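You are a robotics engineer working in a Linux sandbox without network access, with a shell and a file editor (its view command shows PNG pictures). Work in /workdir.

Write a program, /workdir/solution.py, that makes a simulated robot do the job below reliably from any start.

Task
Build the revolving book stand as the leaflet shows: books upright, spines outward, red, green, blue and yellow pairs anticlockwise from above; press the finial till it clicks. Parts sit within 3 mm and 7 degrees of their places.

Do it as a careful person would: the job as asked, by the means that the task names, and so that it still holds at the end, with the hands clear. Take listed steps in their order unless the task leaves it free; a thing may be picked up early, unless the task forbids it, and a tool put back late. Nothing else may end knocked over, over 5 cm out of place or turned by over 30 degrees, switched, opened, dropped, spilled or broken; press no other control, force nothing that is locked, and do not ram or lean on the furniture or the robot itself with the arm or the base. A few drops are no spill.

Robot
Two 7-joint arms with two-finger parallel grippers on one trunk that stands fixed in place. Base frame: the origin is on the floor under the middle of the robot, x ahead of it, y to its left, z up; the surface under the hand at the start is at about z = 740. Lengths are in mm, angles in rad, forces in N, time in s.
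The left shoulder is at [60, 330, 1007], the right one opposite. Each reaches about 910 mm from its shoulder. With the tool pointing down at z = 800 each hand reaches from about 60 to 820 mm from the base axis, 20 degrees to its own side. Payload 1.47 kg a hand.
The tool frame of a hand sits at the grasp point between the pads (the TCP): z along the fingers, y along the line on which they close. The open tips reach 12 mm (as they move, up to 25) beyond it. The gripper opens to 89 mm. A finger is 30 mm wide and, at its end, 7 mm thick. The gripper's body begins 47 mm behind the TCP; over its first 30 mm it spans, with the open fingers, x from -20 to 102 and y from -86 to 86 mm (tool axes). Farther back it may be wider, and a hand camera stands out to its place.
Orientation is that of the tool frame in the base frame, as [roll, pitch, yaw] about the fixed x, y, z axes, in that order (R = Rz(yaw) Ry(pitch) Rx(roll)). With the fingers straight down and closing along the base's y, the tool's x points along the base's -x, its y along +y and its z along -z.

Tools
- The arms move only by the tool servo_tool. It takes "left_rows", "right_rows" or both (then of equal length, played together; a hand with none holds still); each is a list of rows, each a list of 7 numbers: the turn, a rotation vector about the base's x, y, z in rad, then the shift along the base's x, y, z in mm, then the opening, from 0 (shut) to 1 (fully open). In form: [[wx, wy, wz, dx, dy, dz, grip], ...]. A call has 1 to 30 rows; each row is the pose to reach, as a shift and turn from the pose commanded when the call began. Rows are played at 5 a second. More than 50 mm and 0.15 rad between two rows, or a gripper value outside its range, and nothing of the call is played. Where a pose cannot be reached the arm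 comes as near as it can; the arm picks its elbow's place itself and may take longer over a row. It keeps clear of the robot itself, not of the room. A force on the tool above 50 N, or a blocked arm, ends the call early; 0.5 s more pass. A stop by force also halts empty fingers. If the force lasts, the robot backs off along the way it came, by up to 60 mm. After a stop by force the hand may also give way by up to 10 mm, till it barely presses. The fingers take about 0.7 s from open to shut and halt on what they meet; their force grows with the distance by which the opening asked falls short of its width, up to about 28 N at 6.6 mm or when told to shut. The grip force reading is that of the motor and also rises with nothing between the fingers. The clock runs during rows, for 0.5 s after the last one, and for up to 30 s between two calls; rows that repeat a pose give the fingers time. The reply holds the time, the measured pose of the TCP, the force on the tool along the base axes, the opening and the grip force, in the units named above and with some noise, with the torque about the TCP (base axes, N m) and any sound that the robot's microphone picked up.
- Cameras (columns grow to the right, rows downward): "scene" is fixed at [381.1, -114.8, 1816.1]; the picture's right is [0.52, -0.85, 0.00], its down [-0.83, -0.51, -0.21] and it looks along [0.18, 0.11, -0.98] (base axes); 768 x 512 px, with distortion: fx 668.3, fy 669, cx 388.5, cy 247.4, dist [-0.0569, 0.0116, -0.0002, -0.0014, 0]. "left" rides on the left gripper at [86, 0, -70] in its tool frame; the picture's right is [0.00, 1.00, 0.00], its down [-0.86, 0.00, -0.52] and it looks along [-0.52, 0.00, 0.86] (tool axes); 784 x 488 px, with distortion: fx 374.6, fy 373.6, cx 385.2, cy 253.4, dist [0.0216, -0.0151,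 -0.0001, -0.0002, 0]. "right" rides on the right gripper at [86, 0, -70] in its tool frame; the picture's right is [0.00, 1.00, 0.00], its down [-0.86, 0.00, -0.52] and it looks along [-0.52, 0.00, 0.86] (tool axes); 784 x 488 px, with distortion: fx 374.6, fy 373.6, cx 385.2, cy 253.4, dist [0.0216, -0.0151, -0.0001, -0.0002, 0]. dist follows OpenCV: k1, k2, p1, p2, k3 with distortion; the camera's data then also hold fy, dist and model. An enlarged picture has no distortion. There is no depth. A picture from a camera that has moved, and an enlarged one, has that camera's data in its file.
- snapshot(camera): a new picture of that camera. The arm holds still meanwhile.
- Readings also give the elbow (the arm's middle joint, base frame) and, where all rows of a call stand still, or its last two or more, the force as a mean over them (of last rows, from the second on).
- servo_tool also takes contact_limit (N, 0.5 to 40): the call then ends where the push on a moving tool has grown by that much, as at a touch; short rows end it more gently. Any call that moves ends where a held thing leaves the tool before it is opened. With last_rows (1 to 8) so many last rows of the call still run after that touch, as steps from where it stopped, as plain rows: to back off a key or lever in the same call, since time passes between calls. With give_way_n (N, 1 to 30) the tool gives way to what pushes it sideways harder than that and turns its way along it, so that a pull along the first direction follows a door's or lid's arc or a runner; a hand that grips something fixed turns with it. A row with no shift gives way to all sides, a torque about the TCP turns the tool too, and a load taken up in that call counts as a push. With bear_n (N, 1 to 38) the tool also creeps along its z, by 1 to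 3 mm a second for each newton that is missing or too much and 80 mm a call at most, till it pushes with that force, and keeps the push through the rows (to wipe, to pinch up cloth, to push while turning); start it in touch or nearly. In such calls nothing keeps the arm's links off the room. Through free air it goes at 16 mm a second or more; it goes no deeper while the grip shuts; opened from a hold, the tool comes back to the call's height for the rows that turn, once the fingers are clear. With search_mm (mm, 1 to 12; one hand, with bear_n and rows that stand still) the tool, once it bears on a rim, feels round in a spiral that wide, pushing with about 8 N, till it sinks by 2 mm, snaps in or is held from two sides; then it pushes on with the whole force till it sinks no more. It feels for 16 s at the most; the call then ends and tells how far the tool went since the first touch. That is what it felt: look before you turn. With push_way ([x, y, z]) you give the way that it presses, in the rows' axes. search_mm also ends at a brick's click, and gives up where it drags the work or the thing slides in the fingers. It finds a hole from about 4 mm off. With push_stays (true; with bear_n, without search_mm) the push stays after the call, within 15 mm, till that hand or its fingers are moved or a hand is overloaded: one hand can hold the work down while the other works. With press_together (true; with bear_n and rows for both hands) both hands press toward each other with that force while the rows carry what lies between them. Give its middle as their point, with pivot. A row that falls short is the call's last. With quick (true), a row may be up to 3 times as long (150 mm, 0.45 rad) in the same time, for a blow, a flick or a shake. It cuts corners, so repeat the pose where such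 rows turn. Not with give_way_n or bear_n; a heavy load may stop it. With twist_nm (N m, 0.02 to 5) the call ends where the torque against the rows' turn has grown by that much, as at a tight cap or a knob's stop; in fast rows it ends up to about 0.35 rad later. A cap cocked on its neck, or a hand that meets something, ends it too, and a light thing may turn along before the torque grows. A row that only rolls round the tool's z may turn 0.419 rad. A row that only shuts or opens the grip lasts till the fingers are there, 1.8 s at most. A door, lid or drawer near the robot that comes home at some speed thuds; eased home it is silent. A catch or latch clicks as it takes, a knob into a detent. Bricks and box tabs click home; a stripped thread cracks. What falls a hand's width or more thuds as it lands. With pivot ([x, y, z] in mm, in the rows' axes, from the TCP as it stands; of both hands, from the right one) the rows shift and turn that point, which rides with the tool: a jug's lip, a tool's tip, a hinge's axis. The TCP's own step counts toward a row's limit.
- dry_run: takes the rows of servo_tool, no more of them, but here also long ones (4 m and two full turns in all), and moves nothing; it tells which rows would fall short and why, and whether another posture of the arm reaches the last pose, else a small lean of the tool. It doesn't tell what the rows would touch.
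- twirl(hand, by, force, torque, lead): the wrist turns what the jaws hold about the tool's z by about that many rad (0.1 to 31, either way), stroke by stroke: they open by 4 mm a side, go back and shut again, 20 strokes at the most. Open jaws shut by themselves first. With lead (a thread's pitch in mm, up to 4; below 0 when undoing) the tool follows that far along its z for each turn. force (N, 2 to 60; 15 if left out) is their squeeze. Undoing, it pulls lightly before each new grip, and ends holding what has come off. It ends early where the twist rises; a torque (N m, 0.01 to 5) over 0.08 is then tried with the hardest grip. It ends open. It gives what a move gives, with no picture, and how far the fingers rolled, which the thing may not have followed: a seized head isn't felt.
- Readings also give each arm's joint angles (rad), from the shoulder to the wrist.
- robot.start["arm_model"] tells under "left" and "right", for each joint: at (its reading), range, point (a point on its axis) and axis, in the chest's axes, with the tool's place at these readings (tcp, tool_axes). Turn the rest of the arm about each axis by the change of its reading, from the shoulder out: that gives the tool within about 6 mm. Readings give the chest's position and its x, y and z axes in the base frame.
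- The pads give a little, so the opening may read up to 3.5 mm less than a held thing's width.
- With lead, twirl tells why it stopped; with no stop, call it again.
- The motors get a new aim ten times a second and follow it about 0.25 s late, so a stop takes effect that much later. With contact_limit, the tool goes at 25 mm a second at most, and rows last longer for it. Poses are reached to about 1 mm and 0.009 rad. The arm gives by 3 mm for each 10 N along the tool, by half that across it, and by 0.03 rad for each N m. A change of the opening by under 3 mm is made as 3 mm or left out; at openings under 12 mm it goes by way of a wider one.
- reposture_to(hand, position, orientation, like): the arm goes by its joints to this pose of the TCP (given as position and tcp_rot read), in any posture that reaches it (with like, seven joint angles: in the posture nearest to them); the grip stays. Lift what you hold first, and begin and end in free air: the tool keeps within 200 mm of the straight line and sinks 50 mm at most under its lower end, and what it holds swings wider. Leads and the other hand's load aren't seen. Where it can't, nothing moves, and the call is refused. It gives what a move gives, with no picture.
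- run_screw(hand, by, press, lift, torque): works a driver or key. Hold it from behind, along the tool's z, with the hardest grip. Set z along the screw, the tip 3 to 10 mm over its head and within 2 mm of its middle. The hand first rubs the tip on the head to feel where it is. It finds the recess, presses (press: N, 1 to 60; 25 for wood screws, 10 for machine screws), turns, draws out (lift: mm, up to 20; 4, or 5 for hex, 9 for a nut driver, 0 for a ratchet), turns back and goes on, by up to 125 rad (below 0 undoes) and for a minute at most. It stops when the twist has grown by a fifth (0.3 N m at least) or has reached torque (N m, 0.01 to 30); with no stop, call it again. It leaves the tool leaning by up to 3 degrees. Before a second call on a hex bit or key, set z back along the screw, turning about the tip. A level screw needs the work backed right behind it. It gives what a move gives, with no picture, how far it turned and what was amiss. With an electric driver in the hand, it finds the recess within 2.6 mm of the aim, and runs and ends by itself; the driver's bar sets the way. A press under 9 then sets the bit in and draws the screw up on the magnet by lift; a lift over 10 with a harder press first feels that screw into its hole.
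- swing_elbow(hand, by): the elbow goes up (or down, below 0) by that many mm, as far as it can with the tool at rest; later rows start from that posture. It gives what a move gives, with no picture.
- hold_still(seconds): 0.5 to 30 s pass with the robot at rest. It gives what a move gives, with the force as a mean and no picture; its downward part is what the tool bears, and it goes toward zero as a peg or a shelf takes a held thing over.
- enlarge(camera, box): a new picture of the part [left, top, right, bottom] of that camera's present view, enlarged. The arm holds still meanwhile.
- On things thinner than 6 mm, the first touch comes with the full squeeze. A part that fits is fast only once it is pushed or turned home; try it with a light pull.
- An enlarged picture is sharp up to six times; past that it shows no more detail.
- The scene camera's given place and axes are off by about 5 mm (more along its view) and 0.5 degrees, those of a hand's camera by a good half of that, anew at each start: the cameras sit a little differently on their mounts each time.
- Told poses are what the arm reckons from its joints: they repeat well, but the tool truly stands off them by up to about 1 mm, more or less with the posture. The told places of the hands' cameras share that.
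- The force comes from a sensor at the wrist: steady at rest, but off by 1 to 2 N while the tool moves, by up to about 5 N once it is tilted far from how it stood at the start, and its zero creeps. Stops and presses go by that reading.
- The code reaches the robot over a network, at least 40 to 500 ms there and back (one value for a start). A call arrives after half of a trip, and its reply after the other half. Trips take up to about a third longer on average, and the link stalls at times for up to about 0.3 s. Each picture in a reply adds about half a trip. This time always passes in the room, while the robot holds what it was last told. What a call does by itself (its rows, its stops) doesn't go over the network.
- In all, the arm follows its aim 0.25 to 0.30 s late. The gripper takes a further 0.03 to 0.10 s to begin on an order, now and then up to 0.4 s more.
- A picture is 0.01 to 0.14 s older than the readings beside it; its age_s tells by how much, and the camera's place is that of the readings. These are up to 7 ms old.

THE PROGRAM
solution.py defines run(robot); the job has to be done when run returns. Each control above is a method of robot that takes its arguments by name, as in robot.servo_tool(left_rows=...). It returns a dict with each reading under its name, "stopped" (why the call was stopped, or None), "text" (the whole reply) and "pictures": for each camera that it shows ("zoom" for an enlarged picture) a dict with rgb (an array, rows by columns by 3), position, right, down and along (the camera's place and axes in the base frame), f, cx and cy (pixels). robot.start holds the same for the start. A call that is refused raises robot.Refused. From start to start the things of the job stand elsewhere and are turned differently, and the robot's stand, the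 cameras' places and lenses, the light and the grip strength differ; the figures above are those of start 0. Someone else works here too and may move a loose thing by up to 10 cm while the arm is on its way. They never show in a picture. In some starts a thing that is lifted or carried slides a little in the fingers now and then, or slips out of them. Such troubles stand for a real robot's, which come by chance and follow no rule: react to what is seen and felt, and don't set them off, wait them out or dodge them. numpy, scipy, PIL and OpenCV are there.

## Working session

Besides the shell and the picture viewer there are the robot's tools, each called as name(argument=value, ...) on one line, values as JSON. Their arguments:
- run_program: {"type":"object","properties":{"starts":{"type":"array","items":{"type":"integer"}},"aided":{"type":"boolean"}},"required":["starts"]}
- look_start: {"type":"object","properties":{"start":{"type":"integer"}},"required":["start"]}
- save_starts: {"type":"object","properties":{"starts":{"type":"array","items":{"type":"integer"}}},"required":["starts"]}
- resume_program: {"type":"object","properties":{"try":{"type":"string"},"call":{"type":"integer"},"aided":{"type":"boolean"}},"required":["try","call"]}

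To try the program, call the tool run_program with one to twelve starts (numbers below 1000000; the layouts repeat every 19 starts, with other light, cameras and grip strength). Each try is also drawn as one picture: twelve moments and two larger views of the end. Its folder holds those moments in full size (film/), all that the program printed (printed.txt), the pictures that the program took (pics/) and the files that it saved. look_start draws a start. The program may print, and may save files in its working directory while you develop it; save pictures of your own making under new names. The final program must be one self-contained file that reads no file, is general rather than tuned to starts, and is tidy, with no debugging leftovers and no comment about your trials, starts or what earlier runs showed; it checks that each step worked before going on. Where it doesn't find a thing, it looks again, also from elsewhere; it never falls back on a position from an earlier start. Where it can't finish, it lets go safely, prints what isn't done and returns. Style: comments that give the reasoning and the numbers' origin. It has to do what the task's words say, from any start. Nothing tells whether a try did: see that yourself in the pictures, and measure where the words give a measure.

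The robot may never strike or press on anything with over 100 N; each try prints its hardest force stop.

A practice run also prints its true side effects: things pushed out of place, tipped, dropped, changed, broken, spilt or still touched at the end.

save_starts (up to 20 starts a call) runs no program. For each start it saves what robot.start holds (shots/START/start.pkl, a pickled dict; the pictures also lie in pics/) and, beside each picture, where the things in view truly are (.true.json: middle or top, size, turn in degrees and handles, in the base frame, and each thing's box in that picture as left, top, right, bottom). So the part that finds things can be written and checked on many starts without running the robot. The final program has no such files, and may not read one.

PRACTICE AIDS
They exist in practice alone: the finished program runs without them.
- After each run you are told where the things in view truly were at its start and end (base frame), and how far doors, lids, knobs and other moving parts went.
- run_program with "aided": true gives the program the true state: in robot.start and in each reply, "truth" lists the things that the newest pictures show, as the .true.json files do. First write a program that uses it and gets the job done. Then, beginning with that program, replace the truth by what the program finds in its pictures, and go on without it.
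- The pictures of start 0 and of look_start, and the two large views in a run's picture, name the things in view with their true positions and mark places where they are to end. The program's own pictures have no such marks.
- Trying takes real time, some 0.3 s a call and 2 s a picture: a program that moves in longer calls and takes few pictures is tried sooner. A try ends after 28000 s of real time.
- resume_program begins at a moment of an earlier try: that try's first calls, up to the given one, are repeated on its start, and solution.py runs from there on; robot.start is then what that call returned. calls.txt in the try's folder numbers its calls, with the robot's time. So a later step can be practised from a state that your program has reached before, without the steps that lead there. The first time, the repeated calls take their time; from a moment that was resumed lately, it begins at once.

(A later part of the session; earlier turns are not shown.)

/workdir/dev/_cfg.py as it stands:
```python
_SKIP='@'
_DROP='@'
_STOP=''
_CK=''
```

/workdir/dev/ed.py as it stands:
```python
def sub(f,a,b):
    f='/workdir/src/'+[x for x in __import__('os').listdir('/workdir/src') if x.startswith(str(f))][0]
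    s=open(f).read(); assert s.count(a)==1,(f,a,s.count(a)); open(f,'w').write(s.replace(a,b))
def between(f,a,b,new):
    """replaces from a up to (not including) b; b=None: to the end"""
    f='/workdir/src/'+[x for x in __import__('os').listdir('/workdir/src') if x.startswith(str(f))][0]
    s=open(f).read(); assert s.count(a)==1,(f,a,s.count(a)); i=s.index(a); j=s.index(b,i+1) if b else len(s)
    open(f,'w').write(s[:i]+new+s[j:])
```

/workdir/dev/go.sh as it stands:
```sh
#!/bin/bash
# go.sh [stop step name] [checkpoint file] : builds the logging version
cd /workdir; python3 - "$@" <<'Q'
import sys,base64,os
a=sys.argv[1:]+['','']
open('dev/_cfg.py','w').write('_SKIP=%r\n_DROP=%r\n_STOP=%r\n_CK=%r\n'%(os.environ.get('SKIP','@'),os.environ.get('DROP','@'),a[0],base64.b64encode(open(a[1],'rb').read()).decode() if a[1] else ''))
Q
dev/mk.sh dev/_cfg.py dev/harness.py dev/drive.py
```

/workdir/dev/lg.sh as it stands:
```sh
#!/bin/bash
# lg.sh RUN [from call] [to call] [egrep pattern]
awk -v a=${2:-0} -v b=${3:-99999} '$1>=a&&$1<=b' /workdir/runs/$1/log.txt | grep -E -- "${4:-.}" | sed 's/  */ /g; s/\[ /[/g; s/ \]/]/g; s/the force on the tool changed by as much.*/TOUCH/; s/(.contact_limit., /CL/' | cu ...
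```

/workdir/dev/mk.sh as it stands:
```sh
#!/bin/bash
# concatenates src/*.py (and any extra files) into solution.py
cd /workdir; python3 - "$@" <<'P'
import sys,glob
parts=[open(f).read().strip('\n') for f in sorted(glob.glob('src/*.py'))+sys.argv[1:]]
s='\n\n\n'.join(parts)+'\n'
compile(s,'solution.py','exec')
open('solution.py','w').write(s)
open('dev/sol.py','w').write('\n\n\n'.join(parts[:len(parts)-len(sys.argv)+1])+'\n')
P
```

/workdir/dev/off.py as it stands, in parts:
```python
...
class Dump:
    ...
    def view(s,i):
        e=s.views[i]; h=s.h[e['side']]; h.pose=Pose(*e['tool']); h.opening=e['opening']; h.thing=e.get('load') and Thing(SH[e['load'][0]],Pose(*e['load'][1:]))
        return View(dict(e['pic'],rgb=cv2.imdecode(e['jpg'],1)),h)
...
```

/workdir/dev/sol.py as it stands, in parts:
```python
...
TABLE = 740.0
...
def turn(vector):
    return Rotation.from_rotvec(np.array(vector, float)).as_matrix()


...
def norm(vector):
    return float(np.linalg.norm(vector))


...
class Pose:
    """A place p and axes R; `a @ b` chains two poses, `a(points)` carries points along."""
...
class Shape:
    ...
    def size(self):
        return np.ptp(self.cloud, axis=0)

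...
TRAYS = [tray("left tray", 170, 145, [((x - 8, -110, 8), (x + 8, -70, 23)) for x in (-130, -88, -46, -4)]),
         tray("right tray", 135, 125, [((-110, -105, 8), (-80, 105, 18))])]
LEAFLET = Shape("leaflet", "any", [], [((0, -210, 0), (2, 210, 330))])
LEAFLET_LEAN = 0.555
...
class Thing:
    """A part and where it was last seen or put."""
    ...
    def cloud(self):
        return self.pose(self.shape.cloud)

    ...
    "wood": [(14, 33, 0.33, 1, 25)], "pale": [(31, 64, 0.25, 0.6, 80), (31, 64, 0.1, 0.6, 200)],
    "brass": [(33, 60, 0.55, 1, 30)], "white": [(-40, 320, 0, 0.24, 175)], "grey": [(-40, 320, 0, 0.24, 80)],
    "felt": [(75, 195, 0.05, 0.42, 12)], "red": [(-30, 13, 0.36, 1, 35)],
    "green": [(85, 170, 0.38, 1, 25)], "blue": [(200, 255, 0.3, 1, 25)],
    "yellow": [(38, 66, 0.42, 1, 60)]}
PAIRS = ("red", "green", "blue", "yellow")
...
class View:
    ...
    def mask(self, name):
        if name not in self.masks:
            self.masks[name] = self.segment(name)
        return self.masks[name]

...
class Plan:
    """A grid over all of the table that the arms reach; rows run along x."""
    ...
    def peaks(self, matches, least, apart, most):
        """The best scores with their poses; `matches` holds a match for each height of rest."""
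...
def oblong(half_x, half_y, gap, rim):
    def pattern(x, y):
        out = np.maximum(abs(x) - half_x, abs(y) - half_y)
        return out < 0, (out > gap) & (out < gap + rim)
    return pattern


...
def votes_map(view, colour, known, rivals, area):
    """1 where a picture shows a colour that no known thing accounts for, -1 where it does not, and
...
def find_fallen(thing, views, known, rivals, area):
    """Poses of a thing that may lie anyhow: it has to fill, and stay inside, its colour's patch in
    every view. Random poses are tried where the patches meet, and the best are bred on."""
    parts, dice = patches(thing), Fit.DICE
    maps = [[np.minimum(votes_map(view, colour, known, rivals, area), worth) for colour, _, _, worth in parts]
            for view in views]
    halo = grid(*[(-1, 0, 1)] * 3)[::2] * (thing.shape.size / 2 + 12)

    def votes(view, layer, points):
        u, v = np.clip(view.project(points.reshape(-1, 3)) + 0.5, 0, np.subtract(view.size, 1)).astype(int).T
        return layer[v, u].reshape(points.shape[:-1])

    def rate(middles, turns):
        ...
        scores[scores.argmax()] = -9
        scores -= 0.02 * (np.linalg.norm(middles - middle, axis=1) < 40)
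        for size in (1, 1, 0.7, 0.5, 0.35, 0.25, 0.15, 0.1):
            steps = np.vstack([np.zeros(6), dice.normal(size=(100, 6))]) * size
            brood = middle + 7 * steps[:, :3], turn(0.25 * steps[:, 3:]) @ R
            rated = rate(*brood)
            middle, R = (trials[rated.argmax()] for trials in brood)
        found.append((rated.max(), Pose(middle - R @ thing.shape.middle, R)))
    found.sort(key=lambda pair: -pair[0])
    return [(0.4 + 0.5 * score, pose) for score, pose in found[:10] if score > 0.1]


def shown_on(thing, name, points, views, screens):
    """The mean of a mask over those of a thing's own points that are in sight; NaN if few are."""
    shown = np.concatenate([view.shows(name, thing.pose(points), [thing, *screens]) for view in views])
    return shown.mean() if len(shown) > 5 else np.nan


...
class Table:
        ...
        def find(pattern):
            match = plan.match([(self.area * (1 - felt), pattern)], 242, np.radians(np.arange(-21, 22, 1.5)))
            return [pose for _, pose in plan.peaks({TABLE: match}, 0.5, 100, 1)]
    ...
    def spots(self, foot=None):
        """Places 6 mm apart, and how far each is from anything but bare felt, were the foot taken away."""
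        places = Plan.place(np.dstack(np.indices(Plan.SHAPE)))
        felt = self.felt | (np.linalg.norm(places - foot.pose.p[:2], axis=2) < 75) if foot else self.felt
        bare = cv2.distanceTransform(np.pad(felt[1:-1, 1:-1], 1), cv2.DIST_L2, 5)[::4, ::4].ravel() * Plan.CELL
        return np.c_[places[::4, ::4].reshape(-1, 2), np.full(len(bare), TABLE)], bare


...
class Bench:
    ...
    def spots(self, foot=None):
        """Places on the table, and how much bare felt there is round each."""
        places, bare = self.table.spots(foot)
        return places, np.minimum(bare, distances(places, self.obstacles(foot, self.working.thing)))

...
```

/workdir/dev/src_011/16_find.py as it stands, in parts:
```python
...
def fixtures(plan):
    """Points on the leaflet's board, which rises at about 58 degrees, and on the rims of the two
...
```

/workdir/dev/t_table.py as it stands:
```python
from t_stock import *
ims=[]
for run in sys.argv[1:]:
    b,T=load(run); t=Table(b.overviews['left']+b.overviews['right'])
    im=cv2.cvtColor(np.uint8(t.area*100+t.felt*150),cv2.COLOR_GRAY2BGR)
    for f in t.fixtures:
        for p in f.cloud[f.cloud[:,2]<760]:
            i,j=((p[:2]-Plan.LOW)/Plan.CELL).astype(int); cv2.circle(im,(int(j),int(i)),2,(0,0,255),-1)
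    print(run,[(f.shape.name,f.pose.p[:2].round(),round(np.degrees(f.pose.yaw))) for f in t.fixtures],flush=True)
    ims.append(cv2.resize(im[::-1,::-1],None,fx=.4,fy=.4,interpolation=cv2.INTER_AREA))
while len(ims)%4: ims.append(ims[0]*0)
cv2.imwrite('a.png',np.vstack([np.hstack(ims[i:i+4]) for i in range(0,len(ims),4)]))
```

View /workdir/dev/a.png

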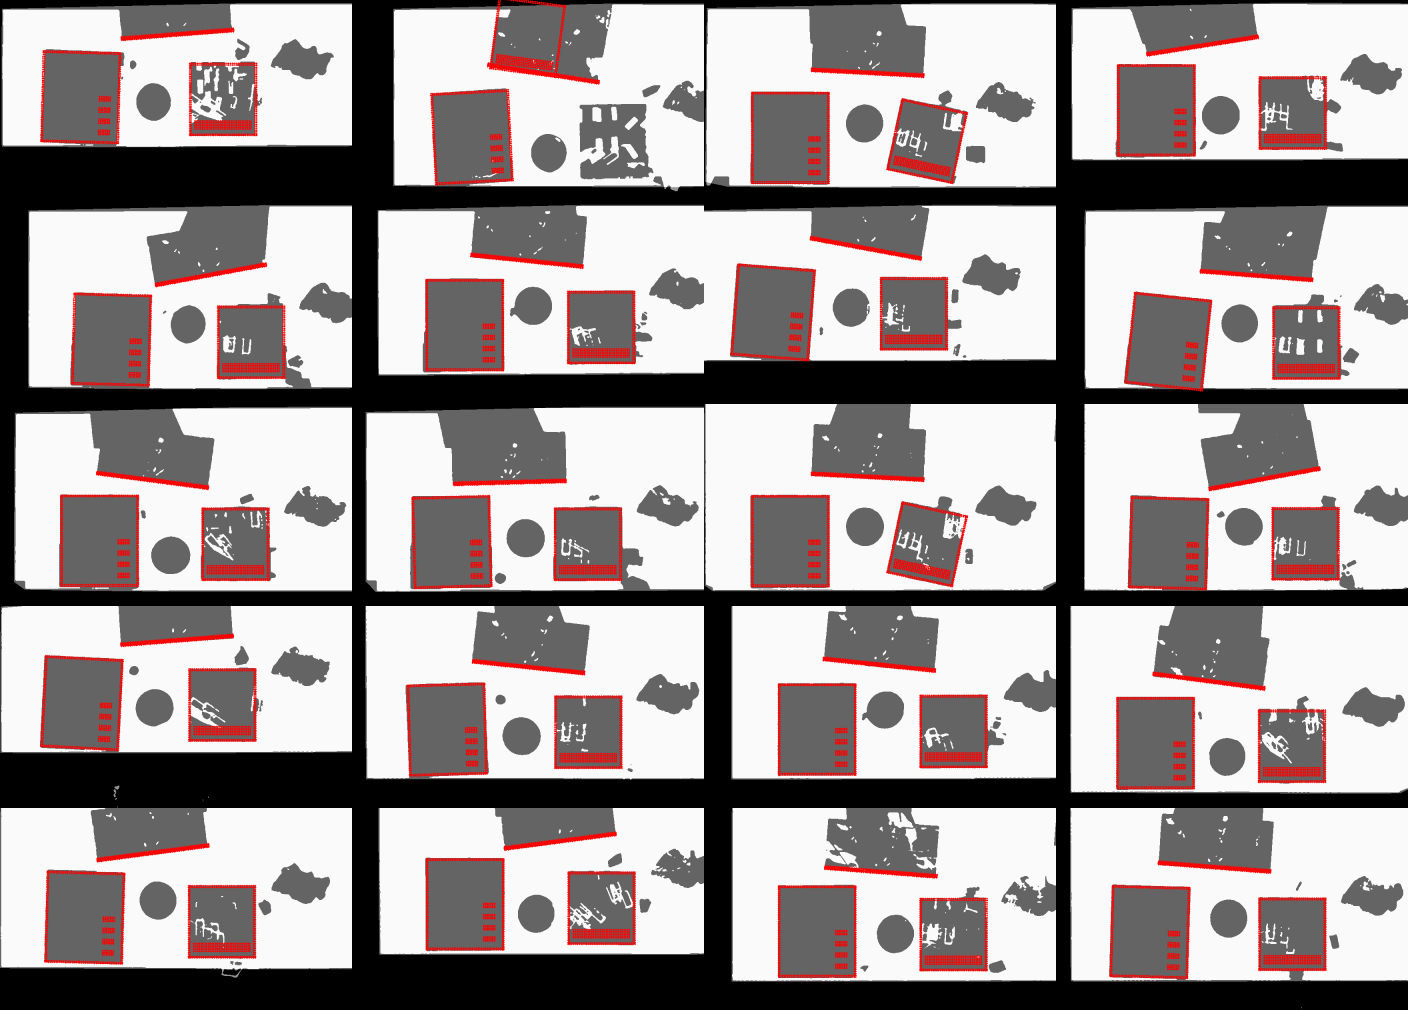

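```bash
cd /workdir/dev && export OMP_NUM_THREADS=1 OPENBLAS_NUM_THREADS=1 && python3 - <<'E'
from ed import *
between(16,"\n        def find(pattern):","\n    def spots(self, foot",'''        self.fixtures, gaps = [], self.area * (1 - felt)
        for shape in (LEAFLET, *TRAYS):
            pattern, lean = (leaflet_foot, LEAFLET_LEAN) if shape is LEAFLET else (oblong(*shape.size[:2] / 2, 2, 8), 0)
            match = plan.match([(gaps, pattern)], 242, np.radians(np.arange(-21, 22, 1.5)))
            for _, pose in plan.peaks({TABLE: match}, 0.5, 100, 1):
                self.fixtures.append(Thing(shape, pose @ Pose(R=turn([0, lean, 0]))))
                cells = (self.fixtures[-1].cloud[:, :2] - Plan.LOW) / Plan.CELL
                cv2.fillConvexPoly(gaps, cv2.convexHull(np.int32(cells[:, ::-1])), 0)
''')
E
./mk.sh; python3 t_table.py 006_start20 013_start33 006_start19; cat > t_b.py <<'E'
from t_fall import *
D=Dump('013_start34')
ims=[]
for i in range(173,177):
    v=D.view(i); im=v.rgb.copy(); m=np.dstack([v.mask('grey')*120,v.mask('grey')*120,v.mask('blue')*255]).astype(np.uint8)
    ims.append(np.hstack([im,m]))
cv2.imwrite('a.png',cv2.resize(np.vstack(ims)[...,::-1],None,fx=.8,fy=.8))
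E
python3 t_b.py
```

```text
006_start20 [('leaflet', array([ 667., -157.]), -9), ('left tray', array([434., 110.]), 3), ('right tray', array([ 420., -421.]), 2)]
013_start33 [('leaflet', array([ 703., -103.]), -4), ('left tray', array([486., 136.]), 0), ('right tray', array([ 474., -376.]), 0)]
006_start19 [('leaflet', array([ 814., -106.]), 4), ('left tray', array([584., 257.]), -2), ('right tray', array([ 576., -277.]), 0)]
```

View /workdir/dev/a.png

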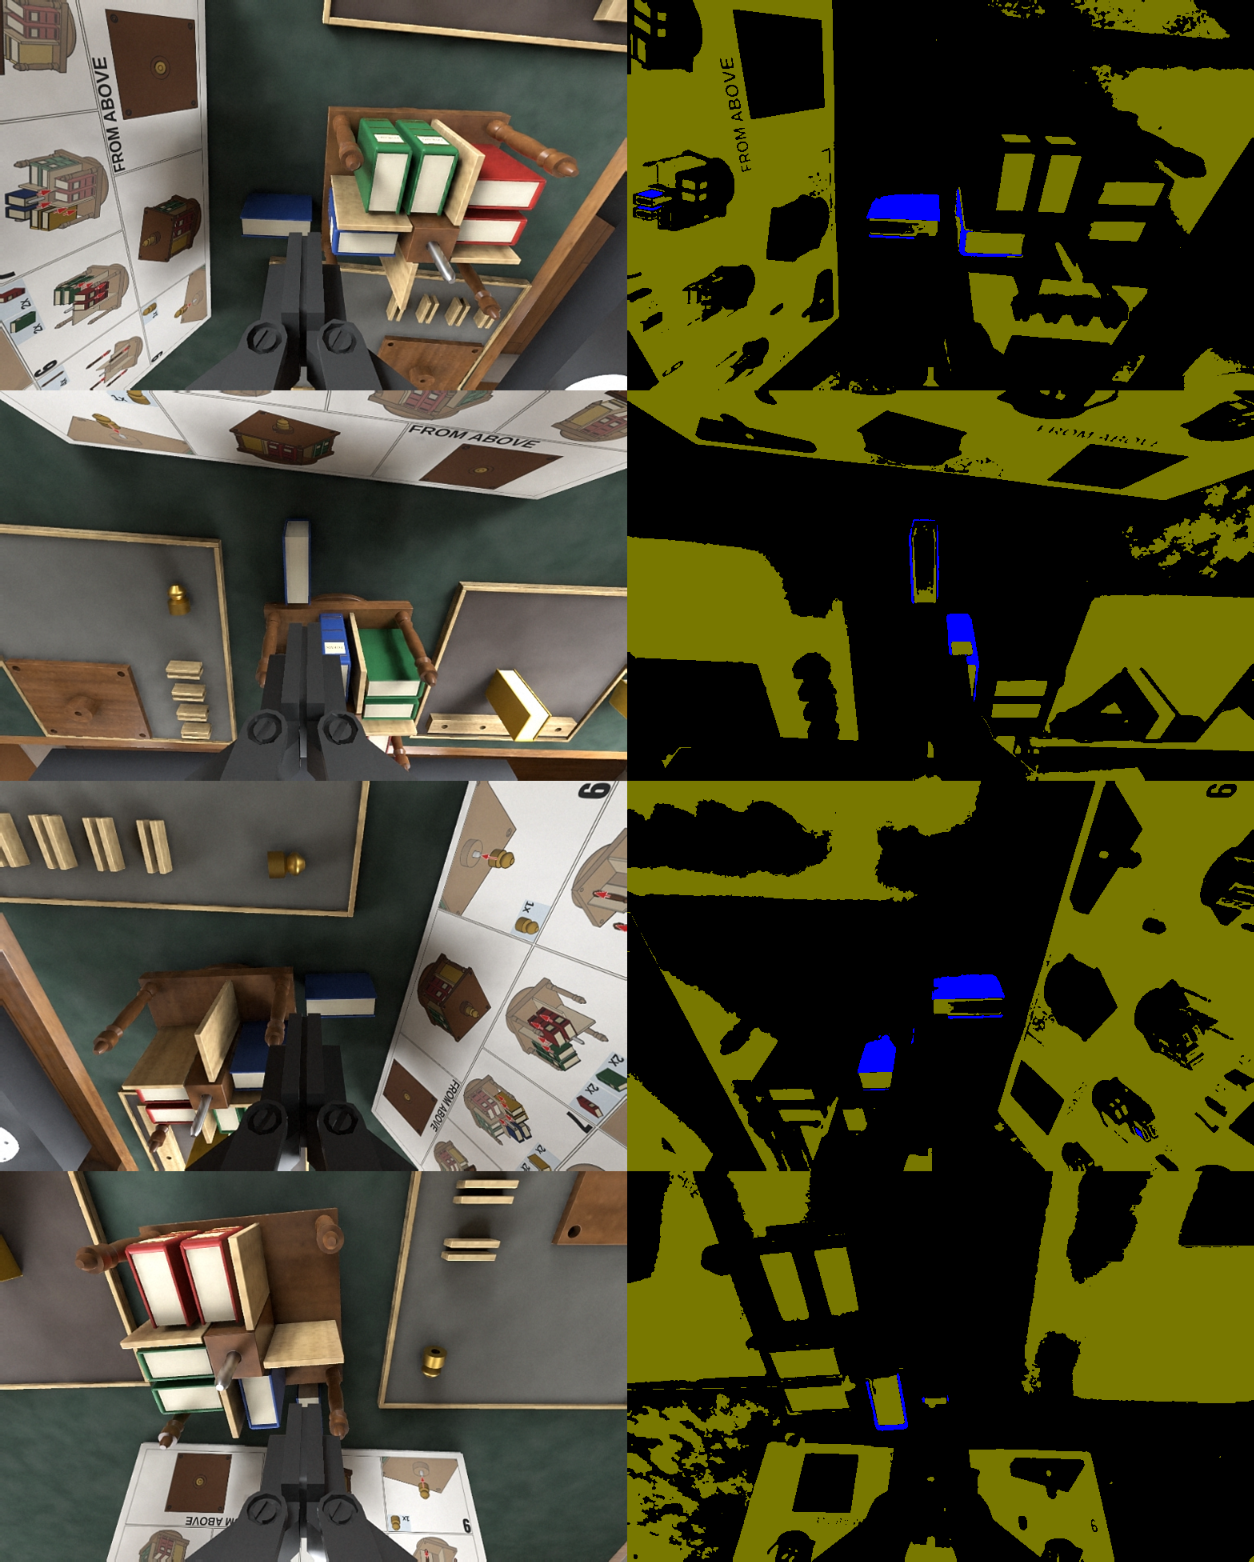

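```bash
cd /workdir/dev && export OMP_NUM_THREADS=1 OPENBLAS_NUM_THREADS=1 && python3 - <<'E'
from ed import *
sub(14,'''"white": [(-40, 320, 0, 0.24, 175)], "grey": [(-40, 320, 0, 0.24, 80)],
    "felt": [(75, 195, 0.05, 0.42, 12)], "red": [(-30, 13, 0.36, 1, 35)],
    "green": [(85, 170, 0.38, 1, 25)], "blue": [(200, 255, 0.3, 1, 25)],
''','''"white": [(-40, 320, 0, 0.24, 175)],
    "grey": [(-40, 320, 0, 0.12, 40), (0, 75, 0, 0.24, 40)], "felt": [(75, 195, 0.05, 0.42, 12)],
    "red": [(-30, 13, 0.36, 1, 35)], "green": [(85, 170, 0.38, 1, 25)], "blue": [(200, 255, 0.3, 1, 25)],
''')
sub(16,"np.minimum(votes_map(view, colour, known, rivals, area), worth) for","worth * votes_map(view, colour, known, rivals, area) for")
between(16,"    found.sort(key=lambda pair: -pair[0])","\n\ndef shown_on",'''    kept = []
    for score, pose in sorted(found, key=lambda pair: -pair[0]):
        middle = pose(thing.shape.middle)
        if score > 0.1 and sum(norm(other(thing.shape.middle) - middle) < 100 for _, other in kept) < 5:
            kept.append((0.4 + 0.5 * score, pose))
    return kept[:12]
''')
E
./mk.sh; python3 t_fall.py
```

```text
[(<sol.Turned object at 0x7f6d0fd3eea0>, None)] [('leaflet', array([ 703., -103.,  740.])), ('left tray', array([485.5, 135.5, 740. ])), ('right tray', array([ 473.5, -376. ,  740. ]))]
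  post 0.7s 0.45 [ 516. -293.  783.] | 0.45 [ 517. -293.  781.] | 0.45 [ 517. -293.  782.] | 0.42 [ 513. -301.  751.] | 0.42 [ 513. -301.  749.] | 0.40 [ 354. -324.  749.]
  6s
  post 0.5s 0.60 [ 418. -342.  789.] | 0.60 [ 417. -343.  788.] | 0.59 [ 419. -342.  791.] | 0.58 [ 419. -342.  789.] | 0.58 [ 418. -342.  787.] | 0.51 [ 528. -378.  772.]
  -> post [ 420.52 -342.26  792.54] up [0.18 0.35 0.92] bottom 746.7 s 0.70
  6s
  post 0.6s 0.65 [ 421. -342.  786.] | 0.65 [ 420. -342.  786.] | 0.64 [ 419. -343.  788.] | 0.63 [ 419. -343.  784.] | 0.63 [ 420. -342.  786.]
  -> post [ 421.44 -342.1   793.17] up [-0.06 -0.39  0.92] bottom 747.3 s 0.67
  3s
[]
  blue book 0.8s 0.24 [638. -25. 768.] | 0.19 [620. -27. 770.] | 0.19 [621. -24. 772.] | 0.18 [623. -27. 775.] | 0.17 [639. -29. 763.] | 0.11 [631. -77. 860.]
  -> blue book [639.02 -23.59 764.76] up [-1.    0.01  0.01] bottom 739.2 s 0.80
  12s
  blue book 0.8s 0.50 [ 596. -591.  804.] | 0.47 [ 597. -581.  801.] | 0.46 [ 591. -567.  790.] | 0.45 [ 601. -636.  776.] | 0.45 [ 609. -573.  778.] | 0.27 [ 601. -537.  802.]
  5s
  blue book 0.8s 0.16 [637. -11. 806.] | 0.16 [634. -22. 781.] | 0.15 [633. -18. 792.] | 0.15 [641. -22. 779.] | 0.14 [640. -24. 775.]
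  -> blue book [639.33 -23.39 766.56] up [-1.    0.01 -0.  ] bottom 741.4 s 0.71
  8s
```

```bash
cd /workdir && dev/go.sh
```

```text
(no output)
```

run_program(starts=[31,32,33,34,35,36], aided=true)

```text
start 31: the program ran to its end; ended at 906 s after 419 calls; force stops 0; side effects: none; picture: runs/014_start31/film.png
truly, at the start (base frame, mm): weighted foot middle [602.0, -36.0, 818.0], turned 57.0 degrees; bearing ring middle [576.0, 130.0, 752.0], turned -56.0 degrees; lower deck middle [624.0, 293.0, 795.0], turned -92.0 degrees; top deck middle [458.0, 298.0, 759.0], turned -92.0 degrees; partition middle [406.0, 152.0, 792.0], turned -92.0 degrees; turned post middle [430.0, -191.0, 799.0], turned -90.0 degrees; miniature book middle [591.0, -260.0, 783.0], turned -75.0 degrees; miniature book middle [471.0, -303.0, 783.0], turned -168.0 degrees; partition middle [448.0, 150.0, 792.0], turned -92.0 degrees; turned post middle [430.0, -247.0, 799.0], turned -90.0 degrees; miniature book middle [478.0, -198.0, 783.0], turned 89.0 degrees; miniature book middle [369.0, -328.0, 775.0], turned 174.0 degrees; partition middle [490.0, 149.0, 792.0], turned -92.0 degrees; turned post middle [430.0, -303.0, 799.0], turned -90.0 degrees; miniature book middle [591.0, -314.0, 783.0], turned 101.0 degrees; miniature book middle [605.0, -188.0, 783.0], turned -92.0 degrees
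truly, at the end (base frame, mm): weighted foot middle [455.0, -44.0, 818.0], turned 61.0 degrees; lower deck middle [455.0, -44.0, 814.0], turned -117.0 degrees; top deck middle [620.0, 19.0, 790.0], turned -95.0 degrees; partition middle [358.0, 154.0, 742.0], turned -91.0 degrees; turned post middle [430.0, -191.0, 799.0], turned -90.0 degrees; miniature book middle [591.0, -260.0, 783.0], turned -75.0 degrees; miniature book middle [471.0, -303.0, 783.0], turned -168.0 degrees; partition middle [423.0, -10.0, 825.0], turned -26.0 degrees; turned post middle [430.0, -247.0, 799.0], turned -90.0 degrees; miniature book middle [478.0, -198.0, 783.0], turned 89.0 degrees; miniature book middle [369.0, -328.0, 775.0], turned 174.0 degrees; partition middle [486.0, -11.0, 815.0], turned 63.0 degrees; turned post middle [430.0, -303.0, 799.0], turned -90.0 degrees; miniature book middle [591.0, -314.0, 783.0], turned 101.0 degrees; miniature book middle [606.0, -188.0, 783.0], turned -94.0 degrees; partition middle [487.0, -75.0, 816.0], turned -27.0 degrees
partition 4, attempt 1: the stand is not where it was
partition 4, attempt 2: the stand is not where it was
partition 4, attempt 3: the partition is not where it was seen
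partition 4, attempt 4: the stand is not where it was
partition 4, attempt 5: the stand is not where it was
partition 4, attempt 6: the stand is not where it was
partition 4, attempt 7: the stand is not where it was
partition 4, attempt 8: the stand is not where it was
Not done: partition 4, setting up the right camera, post 1, post 2, post 3, post 4, red book 1, red book 2, green book 1, green book 2, blue book 1, blue book 2, yellow book 1, yellow book 2, checking yellow book 2, checking yellow book 1, checking blue book 2, checking blue book 1, checking green book 2, checking green book 1, checking red book 2, checking red book 1, the top deck, the finial

start 32: the program ran to its end; ended at 1141 s after 683 calls; force stops 0; side effects: none; picture: runs/014_start32/film.png
truly, at the start (base frame, mm): weighted foot middle [550.0, -133.0, 818.0], turned 36.0 degrees; bearing ring middle [652.0, 14.0, 752.0], turned 97.0 degrees; lower deck middle [668.0, 193.0, 795.0], turned -90.0 degrees; top deck middle [502.0, 193.0, 759.0], turned -90.0 degrees; partition middle [455.0, 45.0, 792.0], turned -90.0 degrees; turned post middle [477.0, -291.0, 799.0], turned -90.0 degrees; miniature book middle [652.0, -347.0, 783.0], turned -87.0 degrees; miniature book middle [745.0, -426.0, 775.0], turned -161.0 degrees; partition middle [497.0, 45.0, 792.0], turned -90.0 degrees; turned post middle [477.0, -347.0, 799.0], turned -90.0 degrees; miniature book middle [525.0, -291.0, 783.0], turned -42.0 degrees; miniature book middle [610.0, -431.0, 783.0], turned -67.0 degrees; partition middle [539.0, 45.0, 792.0], turned -90.0 degrees; turned post middle [476.0, -403.0, 799.0], turned -90.0 degrees; miniature book middle [522.0, -458.0, 783.0], turned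 77.0 degrees; miniature book middle [652.0, -289.0, 783.0], turned -92.0 degrees
truly, at the end (base frame, mm): weighted foot middle [476.0, -120.0, 818.0], turned 34.0 degrees; bearing ring middle [476.0, -119.0, 762.0], turned 92.0 degrees; lower deck middle [476.0, -119.0, 813.0], turned -89.0 degrees; top deck middle [477.0, -120.0, 873.0], turned -89.0 degrees; partition middle [464.0, -164.0, 815.0], turned -89.0 degrees; miniature book middle [517.0, -163.0, 816.0], turned 1.0 degrees; miniature book middle [486.0, -164.0, 816.0], turned 1.0 degrees; turned post middle [413.0, -185.0, 821.0], turned 113.0 degrees; partition middle [433.0, -107.0, 815.0], turned 1.0 degrees; turned post middle [543.0, -183.0, 821.0], turned -112.0 degrees; finial middle [476.0, -120.0, 900.0], turned 74.0 degrees
green book 2, attempt 1: the book is not where it was seen

start 33: the program ran to its end; ended at 1555 s after 826 calls; force stops 0; side effects: none; picture: runs/014_start33/film.png
truly, at the start (base frame, mm): weighted foot middle [476.0, -157.0, 818.0], turned 88.0 degrees; bearing ring middle [568.0, 13.0, 752.0], turned 88.0 degrees; lower deck middle [568.0, 193.0, 795.0], turned -90.0 degrees; top deck middle [402.0, 193.0, 759.0], turned -90.0 degrees; partition middle [355.0, 45.0, 792.0], turned -90.0 degrees; turned post middle [380.0, -291.0, 799.0], turned -90.0 degrees; miniature book middle [553.0, -330.0, 783.0], turned 101.0 degrees; miniature book middle [354.0, -539.0, 775.0], turned -159.0 degrees; partition middle [397.0, 45.0, 792.0], turned -90.0 degrees; turned post middle [380.0, -347.0, 799.0], turned -90.0 degrees; miniature book middle [463.0, -288.0, 783.0], turned -94.0 degrees; miniature book middle [645.0, -452.0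, 775.0], turned 7.0 degrees; partition middle [439.0, 45.0, 792.0], turned -90.0 degrees; turned post middle [380.0, -403.0, 799.0], turned -90.0 degrees; miniature book middle [502.0, -467.0, 783.0], turned -90.0 degrees; miniature book middle [555.0, -288.0, 783.0], turned -92.0 degrees
truly, at the end (base frame, mm): weighted foot middle [461.0, -130.0, 818.0], turned 86.0 degrees; lower deck middle [461.0, -129.0, 813.0], turned -88.0 degrees; top deck middle [460.0, -129.0, 873.0], turned -88.0 degrees; partition middle [417.0, -120.0, 816.0], turned 2.0 degrees; turned post middle [394.0, -67.0, 821.0], turned 25.0 degrees; miniature book middle [417.0, -170.0, 816.0], turned -88.0 degrees; miniature book middle [416.0, -138.0, 816.0], turned -88.0 degrees; partition middle [473.0, -85.0, 815.0], turned 92.0 degrees; turned post middle [523.0, -62.0, 821.0], turned -155.0 degrees; turned post middle [528.0, -191.0, 821.0], turned 47.0 degrees; miniature book middle [504.0, -88.0, 816.0], turned 92.0 degrees; turned post middle [399.0, -196.0, 821.0], turned 114.0 degrees; miniature book middle [420.0, -86.0, 816.0], turned -178.0 degrees; miniature book middle [451.0, -85.0, 816.0], turned -178.0 degrees; finial middle [453.0, -124.0, 904.0], turned -38.0 degrees; book board middle [475.0, -375.0, 749.0], turned -90.0 degrees
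the lower deck, attempt 1: no finial is in sight
green book 1, attempt 1: the green book slipped out of the fingers
blue book 2, attempt 1: the blue book slipped out of the fingers
the finial, attempt 1: the finial is not on the spindle
the finial, attempt 2: the finial is not where it was seen
the finial, attempt 3: the finial is not where it was seen
the finial, attempt 4: there is no room for the fingers round the finial
the finial, attempt 5: the finial is not where it was seen
the finial, attempt 6: the finial is not where it was seen
the finial, attempt 7: the finial is not where it was seen
the finial, attempt 8: the finial is not where it was seen
Not done: the finial

start 34: the program ran to its end; ended at 1295 s after 723 calls; force stops 0; side effects: none; picture: runs/014_start34/film.png
truly, at the start (base frame, mm): weighted foot middle [532.0, -87.0, 818.0], turned -48.0 degrees; bearing ring middle [540.0, 116.0, 752.0], turned -92.0 degrees; lower deck middle [568.0, 263.0, 795.0], turned -92.0 degrees; top deck middle [402.0, 268.0, 759.0], turned -92.0 degrees; partition middle [350.0, 122.0, 792.0], turned -92.0 degrees; turned post middle [380.0, -241.0, 799.0], turned -90.0 degrees; miniature book middle [555.0, -296.0, 783.0], turned -87.0 degrees; miniature book middle [318.0, -340.0, 775.0], turned 165.0 degrees; partition middle [392.0, 120.0, 792.0], turned -92.0 degrees; turned post middle [380.0, -297.0, 799.0], turned -90.0 degrees; miniature book middle [463.0, -238.0, 783.0], turned -94.0 degrees; partition middle [434.0, 119.0, 792.0], turned -92.0 degrees; turned post middle [380.0, -353.0, 799.0], turned -90.0 degrees; miniature book middle [463.0, -412.0, 783.0], turned -88.0 degrees; miniature book middle [555.0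, -238.0, 783.0], turned -92.0 degrees; partition middle [476.0, 118.0, 792.0], turned -92.0 degrees
truly, at the end (base frame, mm): weighted foot middle [520.0, -70.0, 818.0], turned -46.0 degrees; lower deck middle [521.0, -69.0, 813.0], turned -87.0 degrees; top deck middle [521.0, -70.0, 873.0], turned -88.0 degrees; partition middle [477.0, -60.0, 816.0], turned 3.0 degrees; turned post middle [459.0, -137.0, 821.0], turned 91.0 degrees; miniature book middle [476.0, -79.0, 816.0], turned -88.0 degrees; miniature book middle [477.0, -111.0, 816.0], turned -88.0 degrees; turned post middle [453.0, -8.0, 821.0], turned 25.0 degrees; partition middle [509.0, -114.0, 815.0], turned -88.0 degrees; finial middle [520.0, -70.0, 900.0], turned -173.0 degrees; polishing cloth middle [604.0, -634.0, 767.0], its own corners [[589.0, -619.0, 741.0], [626.0, -727.0, 748.0], [628.0, -575.0, 792.0], [626.0, -516.0, 741.0]], 19% lying open; book board middle [475.0, -325.0, 749.0], turned -90.0 degrees
the lower deck, attempt 1: the lower deck slipped out of the fingers
red book 2, attempt 1: the red book slipped out of the fingers
green book 1, attempt 1: the green book slipped out of the fingers
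green book 2, attempt 1: the green book slipped out of the fingers

start 35: the program ran to its end; ended at 439 s after 168 calls; force stops 0; side effects: none; picture: runs/014_start35/film.png
truly, at the start (base frame, mm): weighted foot middle [476.0, -55.0, 818.0], turned -173.0 degrees; bearing ring middle [598.0, 49.0, 744.0], turned -99.0 degrees; lower deck middle [569.0, 294.0, 795.0], turned -90.0 degrees; top deck middle [403.0, 294.0, 759.0], turned -90.0 degrees; partition middle [357.0, 145.0, 792.0], turned -90.0 degrees; turned post middle [380.0, -191.0, 799.0], turned -90.0 degrees; miniature book middle [555.0, -246.0, 783.0], turned -87.0 degrees; miniature book middle [435.0, -311.0, 783.0], turned 92.0 degrees; partition middle [399.0, 146.0, 792.0], turned -90.0 degrees; turned post middle [380.0, -247.0, 799.0], turned -90.0 degrees; miniature book middle [463.0, -188.0, 783.0], turned -94.0 degrees; miniature book middle [491.0, -422.0, 775.0], turned -63.0 degrees; partition middle [441.0, 146.0, 792.0], turned -90.0 degrees; turned post middle [380.0, -303.0, 799.0], turned -90.0 degrees; miniature book middle [543.0, -355.0, 783.0], turned 162.0 degrees; miniature book middle [539.0, -191.0, 783.0], turned -79.0 degrees
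truly, at the end (base frame, mm): weighted foot middle [503.0, -33.0, 818.0], turned -171.0 degrees; bearing ring middle [598.0, 49.0, 744.0], turned -99.0 degrees; lower deck middle [569.0, 294.0, 795.0], turned -90.0 degrees; top deck middle [403.0, 294.0, 759.0], turned -90.0 degrees; partition middle [357.0, 145.0, 792.0], turned -90.0 degrees; turned post middle [380.0, -191.0, 799.0], turned -90.0 degrees; miniature book middle [555.0, -246.0, 783.0], turned -87.0 degrees; miniature book middle [435.0, -311.0, 783.0], turned 92.0 degrees; partition middle [399.0, 146.0, 792.0], turned -90.0 degrees; turned post middle [380.0, -247.0, 799.0], turned -90.0 degrees; miniature book middle [463.0, -188.0, 783.0], turned -94.0 degrees; miniature book middle [491.0, -422.0, 775.0], turned -63.0 degrees; partition middle [441.0, 146.0, 792.0], turned -90.0 degrees; turned post middle [380.0, -303.0, 799.0], turned -90.0 degrees; miniature book middle [543.0, -355.0, 783.0], turned 162.0 degrees; miniature book middle [539.0, -191.0, 783.0], turned -79.0 degrees
the bearing ring, attempt 1: the fingers met something on their way to the bearing ring
the bearing ring, attempt 2: the fingers met something on their way to the bearing ring
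the bearing ring, attempt 3: the fingers met something on their way to the bearing ring
the bearing ring, attempt 4: the fingers met something on their way to the bearing ring
the bearing ring, attempt 5: the fingers met something on their way to the bearing ring
the bearing ring, attempt 6: the fingers met something on their way to the bearing ring
the bearing ring, attempt 7: the fingers met something on their way to the bearing ring
the bearing ring, attempt 8: the fingers met something on their way to the bearing ring
Not done: the bearing ring, the lower deck, partition 1, partition 2, partition 3, partition 4, setting up the right camera, post 1, post 2, post 3, post 4, red book 1, red book 2, green book 1, green book 2, blue book 1, blue book 2, yellow book 1, yellow book 2, checking yellow book 2, checking yellow book 1, checking blue book 2, checking blue book 1, checking green book 2, checking green book 1, checking red book 2, checking red book 1, the top deck, the finial

start 36: the program ran to its end; ended at 1070 s after 696 calls; force stops 0; side effects: none; picture: runs/014_start36/film.png
truly, at the start (base frame, mm): weighted foot middle [490.0, -96.0, 818.0], turned -80.0 degrees; bearing ring middle [579.0, 103.0, 752.0], turned 172.0 degrees; lower deck middle [568.0, 243.0, 795.0], turned -90.0 degrees; top deck middle [402.0, 243.0, 759.0], turned -90.0 degrees; partition middle [355.0, 95.0, 792.0], turned -90.0 degrees; turned post middle [380.0, -241.0, 799.0], turned -90.0 degrees; miniature book middle [555.0, -296.0, 783.0], turned -87.0 degrees; miniature book middle [351.0, -483.0, 775.0], turned 37.0 degrees; partition middle [397.0, 95.0, 792.0], turned -90.0 degrees; turned post middle [380.0, -297.0, 799.0], turned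 -90.0 degrees; miniature book middle [421.0, -234.0, 783.0], turned 165.0 degrees; miniature book middle [652.0, -335.0, 775.0], turned 27.0 degrees; partition middle [439.0, 95.0, 792.0], turned -90.0 degrees; turned post middle [380.0, -353.0, 799.0], turned -90.0 degrees; miniature book middle [540.0, -482.0, 775.0], turned -34.0 degrees; miniature book middle [555.0, -238.0, 783.0], turned -92.0 degrees
truly, at the end (base frame, mm): weighted foot middle [496.0, -88.0, 818.0], turned -79.0 degrees; lower deck middle [496.0, -88.0, 813.0], turned -87.0 degrees; top deck middle [496.0, -89.0, 873.0], turned -88.0 degrees; partition middle [453.0, -79.0, 816.0], turned 3.0 degrees; turned post middle [565.0, -150.0, 821.0], turned -111.0 degrees; miniature book middle [453.0, -129.0, 816.0], turned -88.0 degrees; miniature book middle [452.0, -97.0, 816.0], turned -87.0 degrees; turned post middle [435.0, -156.0, 821.0], turned 92.0 degrees; miniature book middle [538.0, -132.0, 816.0], turned 2.0 degrees; miniature book middle [506.0, -132.0, 816.0], turned 2.0 degrees; partition middle [485.0, -132.0, 815.0], turned -88.0 degrees; turned post middle [428.0, -26.0, 821.0], turned 26.0 degrees; miniature book middle [455.0, -44.0, 816.0], turned -177.0 degrees; finial middle [496.0, -88.0, 900.0], turned 87.0 degrees; polishing cloth middle [604.0, -635.0, 767.0], its own corners [[588.0, -620.0, 741.0], [626.0, -727.0, 748.0], [627.0, -575.0, 792.0], [626.0, -517.0, 741.0]], 19% lying open; book board middle [475.0, -325.0, 749.0], turned -90.0 degrees
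yellow book 2, attempt 1: the yellow book slipped out of the fingers
```

```bash
cd /workdir && W=260 dev/lg.sh 014_start31 0 999 'STEP|PRINT|PICK|SEE_LOAD|RESTOCK|LOWER' | head -70
```

```text
0 0 STEP looking the kit over
13 24 RESTOCK missing [('post', None)] 2 post [428. -297. 743.] 0; post [427. -241. 745.] -0; post [426. -188. 750.] -0; yellow book [509. -241. 745.] -180; green book [364. -329. 740.] 83; red book [466. -301. 750.] 102; yellow book [574. -434. 735.] -152; re
23 63 RESTOCK missing [] 3 finial [662. 122. 757.] -117 up [-1. -0. -0.06]; bearing ring [577. 130. 745.] -0; partition [449. 150. 747.] 88; partition [407. 152. 748.] 88; partition [491. 149. 746.] 88; partition [532. 147. 746.] 88; top deck [458. 297. 745.] 
33 104 RESTOCK missing [] 3 finial [663. 122. 759.] -119 up [-0.99 0. -0.11]; bearing ring [576. 131. 748.] -0; partition [406. 152. 749.] 88; partition [448. 151. 748.] 88; partition [490. 150. 748.] 88; partition [532. 148. 748.] 88; top deck [457. 299. 748.
33 104 STEP the foot
37 126 PICK foot [602.25 -35.39 740.] yaw -0.00 lean [0. 0.] up [-0. -0. 1.] bottom 740.00 grasp [602.25 -35.39 869.77] yaw -90.00 lean [-0. -0.] w 8.00 room 15.00 cost 0.00 set 0.00
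51 152 LOWER foot None [538.48 -40.33 740.78] 740.00
54 157 STEP the bearing ring
59 163 PICK bearing ring [576.5 130.66 748.] yaw -0.00 lean [0. -0.] up [-0. 0. 1.] bottom 748.00 grasp [576.5 130.66 773.46] yaw 165.00 lean [-0. 0.] w 36.00 room 3.27 cost 0.00 set 0.00
69 176 SEE_LOAD bearing ring n 66 moved [0.01 -0.01 -0.] [0.01 -0.01 -0.]
73 185 LOWER bearing ring None [539.16 -41.4 826.56] 830.00
76 187 STEP the lower deck
80 193 PICK lower deck [624.12 293.26 748.] yaw -1.73 lean [0. -0.] up [-0. 0. 1.] bottom 748.00 grasp [624.12 293.26 842.61] yaw 178.27 lean [-0. 0.] w 31.00 room 15.00 cost 0.00 set 0.00
90 207 SEE_LOAD lower deck n 124 moved [-0.13 0.1 0.06] [0.03 0. -0.02]
99 222 LOWER lower deck None [539.14 -41.38 765.85] 766.00
102 225 STEP partition 1
106 231 PICK partition [532.13 148.11 747.9] yaw 87.98 lean [-0. 0.] up [-0. -0. 1.] bottom 748.00 grasp [532.13 148.11 835.51] yaw 87.98 lean [0. -0.] w 5.00 room 15.00 cost 0.00 set 0.00
114 244 SEE_LOAD partition n 20 moved [0.09 0.12 -0.] [0. 0.07 -0.01]
117 246 SEE_LOAD partition n 20 moved [-0.01 -0. 0.11] [-0.03 0.04 0.08]
125 255 LOWER partition None [582.99 -55.81 770.74] 771.96
128 258 STEP partition 2
132 264 PICK partition [490.06 149.32 747.9] yaw 88.36 lean [0. 0.] up [-0. 0. 1.] bottom 748.00 grasp [490.06 149.32 835.51] yaw 88.36 lean [-0. -0.] w 5.00 room 15.00 cost 0.00 set 0.00
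141 279 SEE_LOAD partition n 21 moved [0.11 0.05 -0.1] [-0.02 0.04 0.07]
144 281 SEE_LOAD partition n 21 moved [0.05 -0.02 -0.02] [-0.02 0.04 0.07]
148 287 LOWER partition None [553.39 1.61 770.97] 771.53
151 289 STEP partition 3
155 294 PICK partition [447.91 150.86 747.9] yaw 88.16 lean [0. -0.] up [0. 0. 1.] bottom 748.00 grasp [447.91 150.86 835.51] yaw -91.84 lean [-0. 0.] w 5.00 room 15.00 cost 0.00 set 0.00
164 311 SEE_LOAD partition n 21 moved [0.11 -0.03 0.11] [0.1 0.08 -0.26]
167 314 SEE_LOAD partition n 21 moved [0.03 0.05 -0.15] [0.03 -0.05 -0.05]
175 323 LOWER partition None [495.97 -27.59 771.01] 771.69
178 326 STEP partition 4
182 332 PICK partition [405.83 152.07 747.9] yaw 88.54 lean [0. 0.] up [-0. 0. 1.] bottom 748.00 grasp [405.83 152.07 835.51] yaw 88.54 lean [-0. -0.] w 5.00 room 15.00 cost 0.00 set 0.00
190 345 SEE_LOAD partition n 21 moved [6.44 0.04 0.47] [0.03 4.8 0.14]
191 345 PRINT partition 4, attempt 1: the stand is not where it was
203 370 LOWER partition None [406.37 152.23 744.45] 747.90
214 388 RESTOCK missing [('post', None), ('book', 'blue')] 3 finial [663. 122. 759.] -119 up [-0.99 0. -0.11]; partition [406. 152. 744.] 89; top deck [457. 299. 748.] -2; post [428. -297. 743.] 0; post [427. -241. 745.] -0; post [426. -188. 750.] -0; yellow b
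218 414 PICK partition [407.3 153.45 739.9] yaw 89.06 lean [-0. -0.] up [0. -0. 1.] bottom 740.00 grasp [407.3 153.45 827.51] yaw -90.94 lean [0. 0.] w 5.00 room 15.00 cost 0.00 set 0.00
227 430 SEE_LOAD partition n 19 moved [0.01 -0.14 0.07] [0.13 0.08 -0.19]
228 430 PRINT partition 4, attempt 2: the stand is not where it was
237 454 LOWER partition None [407.88 152.95 740.24] 739.90
248 473 RESTOCK missing [('post', None), ('book', 'blue')] 3 finial [663. 122. 759.] -119 up [-0.99 0. -0.11]; partition [408. 153. 740.] 89; top deck [457. 299. 748.] -2; post [428. -297. 743.] 0; post [427. -241. 745.] -0; post [426. -188. 750.] -0; yellow b
250 496 PRINT partition 4, attempt 3: the partition is not where it was seen
258 510 RESTOCK missing [('post', None), ('book', 'blue')] 3 partition [422. -13. 771.] 153; finial [663. 122. 759.] -119 up [-0.99 0. -0.11]; top deck [457. 299. 748.] -2; post [428. -297. 743.] 0; post [427. -241. 745.] -0; post [426. -188. 750.] -0; yellow 
263 532 PICK partition [421.13 -12.28 772.5] yaw 153.39 lean [3.51 3.28] up [0.03 0.08 1.] bottom 771.65 grasp [426.5 -7.27 859.8] yaw 153.39 lean [-3.51 -3.28] w 5.00 room 15.00 cost 0.00 set 0.00
271 543 SEE_LOAD partition n 16 moved [2.03 -0.28 0.35] [0.21 1.21 -0.06]
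272 543 PRINT partition 4, attempt 4: the stand is not where it was
280 562 LOWER partition None [421.75 -12.54 772.82] 772.47
293 588 RESTOCK missing [('post', None), ('book', 'blue')] 3 partition [421. -13. 771.] 153; finial [663. 122. 759.] -119 up [-0.99 0. -0.11]; top deck [457. 299. 748.] -2; post [428. -297. 743.] 0; post [427. -241. 745.] -0; post [426. -188. 750.] -0; yellow 
298 614 PICK partition [420.94 -12.16 772.53] yaw 153.53 lean [2.44 3.86] up [0.01 0.08 1.] bottom 772.22 grasp [424.67 -6.26 859.86] yaw 153.53 lean [-2.44 -3.86] w 5.00 room 15.00 cost 0.00 set 0.00
306 625 SEE_LOAD partition n 16 moved [-0.01 -0.18 -0.01] [0.15 0. -0.22]
307 625 PRINT partition 4, attempt 5: the stand is not where it was
315 645 LOWER partition None [421.45 -12.46 771.64] 772.55
326 665 RESTOCK missing [('post', None), ('book', 'blue')] 3 partition [421. -12. 771.] 154; finial [663. 122. 759.] -119 up [-0.99 0. -0.11]; top deck [457. 299. 748.] -2; post [428. -297. 743.] 0; post [427. -241. 745.] -0; post [426. -188. 750.] -0; yellow 
330 693 PICK partition [420.55 -12.12 771.96] yaw 153.59 lean [2.52 3.82] up [0.01 0.08 1.] bottom 771.61 grasp [424.41 -6.29 859.29] yaw 153.59 lean [-2.52 -3.82] w 5.00 room 15.00 cost 0.00 set 0.00
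338 704 SEE_LOAD partition n 16 moved [-0. -0.24 0.01] [0.21 0.03 -0.23]
339 704 PRINT partition 4, attempt 6: the stand is not where it was
346 723 LOWER partition None [420.32 -12.57 781.14] 771.96
357 742 RESTOCK missing [('post', None), ('book', 'blue')] 3 partition [420. -12. 781.] 154; finial [663. 122. 759.] -119 up [-0.99 0. -0.11]; top deck [457. 299. 748.] -2; post [428. -297. 743.] 0; post [427. -241. 745.] -0; post [426. -188. 750.] -0; yellow 
364 780 PICK partition [420.68 -12. 782.21] yaw 154.17 lean [4. 2.44] up [0.04 0.07 1.] bottom 781.00 grasp [426.79 -8.27 869.53] yaw 154.17 lean [-4. -2.44] w 5.00 room 15.00 cost 0.00 set 0.00
372 792 SEE_LOAD partition n 23 moved [-0.28 -0.3 0.1] [0.19 -0.12 -0.01]
373 792 PRINT partition 4, attempt 7: the stand is not where it was
381 812 LOWER partition None [420.68 -11.82 780.77] 782.18
393 833 RESTOCK missing [('post', None), ('book', 'blue')] 3 partition [420. -12. 780.] 154; finial [663. 122. 759.] -119 up [-0.99 0. -0.11]; top deck [457. 299. 748.] -2; post [428. -297. 743.] 0; post [427. -241. 745.] -0; post [426. -188. 750.] -0; yellow 
397 864 PICK partition [420.66 -12.09 782.33] yaw 154.09 lean [4.27 2.42] up [0.05 0.07 1.] bottom 781.00 grasp [427.19 -8.39 869.62] yaw 154.09 lean [-4.27 -2.42] w 5.00 room 15.00 cost 0.00 set 0.00
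405 875 SEE_LOAD partition n 23 moved [-0.35 -0.31 0.23] [0.18 -0.12 -0.07]
406 875 PRINT partition 4, attempt 8: the stand is not where it was
406 875 PRINT Not done: partition 4, setting up the right camera, post 1, post 2, post 3, post 4, red book 1, red book 2, green book 1, green book 2, blue book 1, blue book 2, yellow book 1, yellow book 2, checking yellow book 2, checking yellow book 1, checki
414 896 LOWER partition None [420.71 -11.93 781.06] 782.30
```

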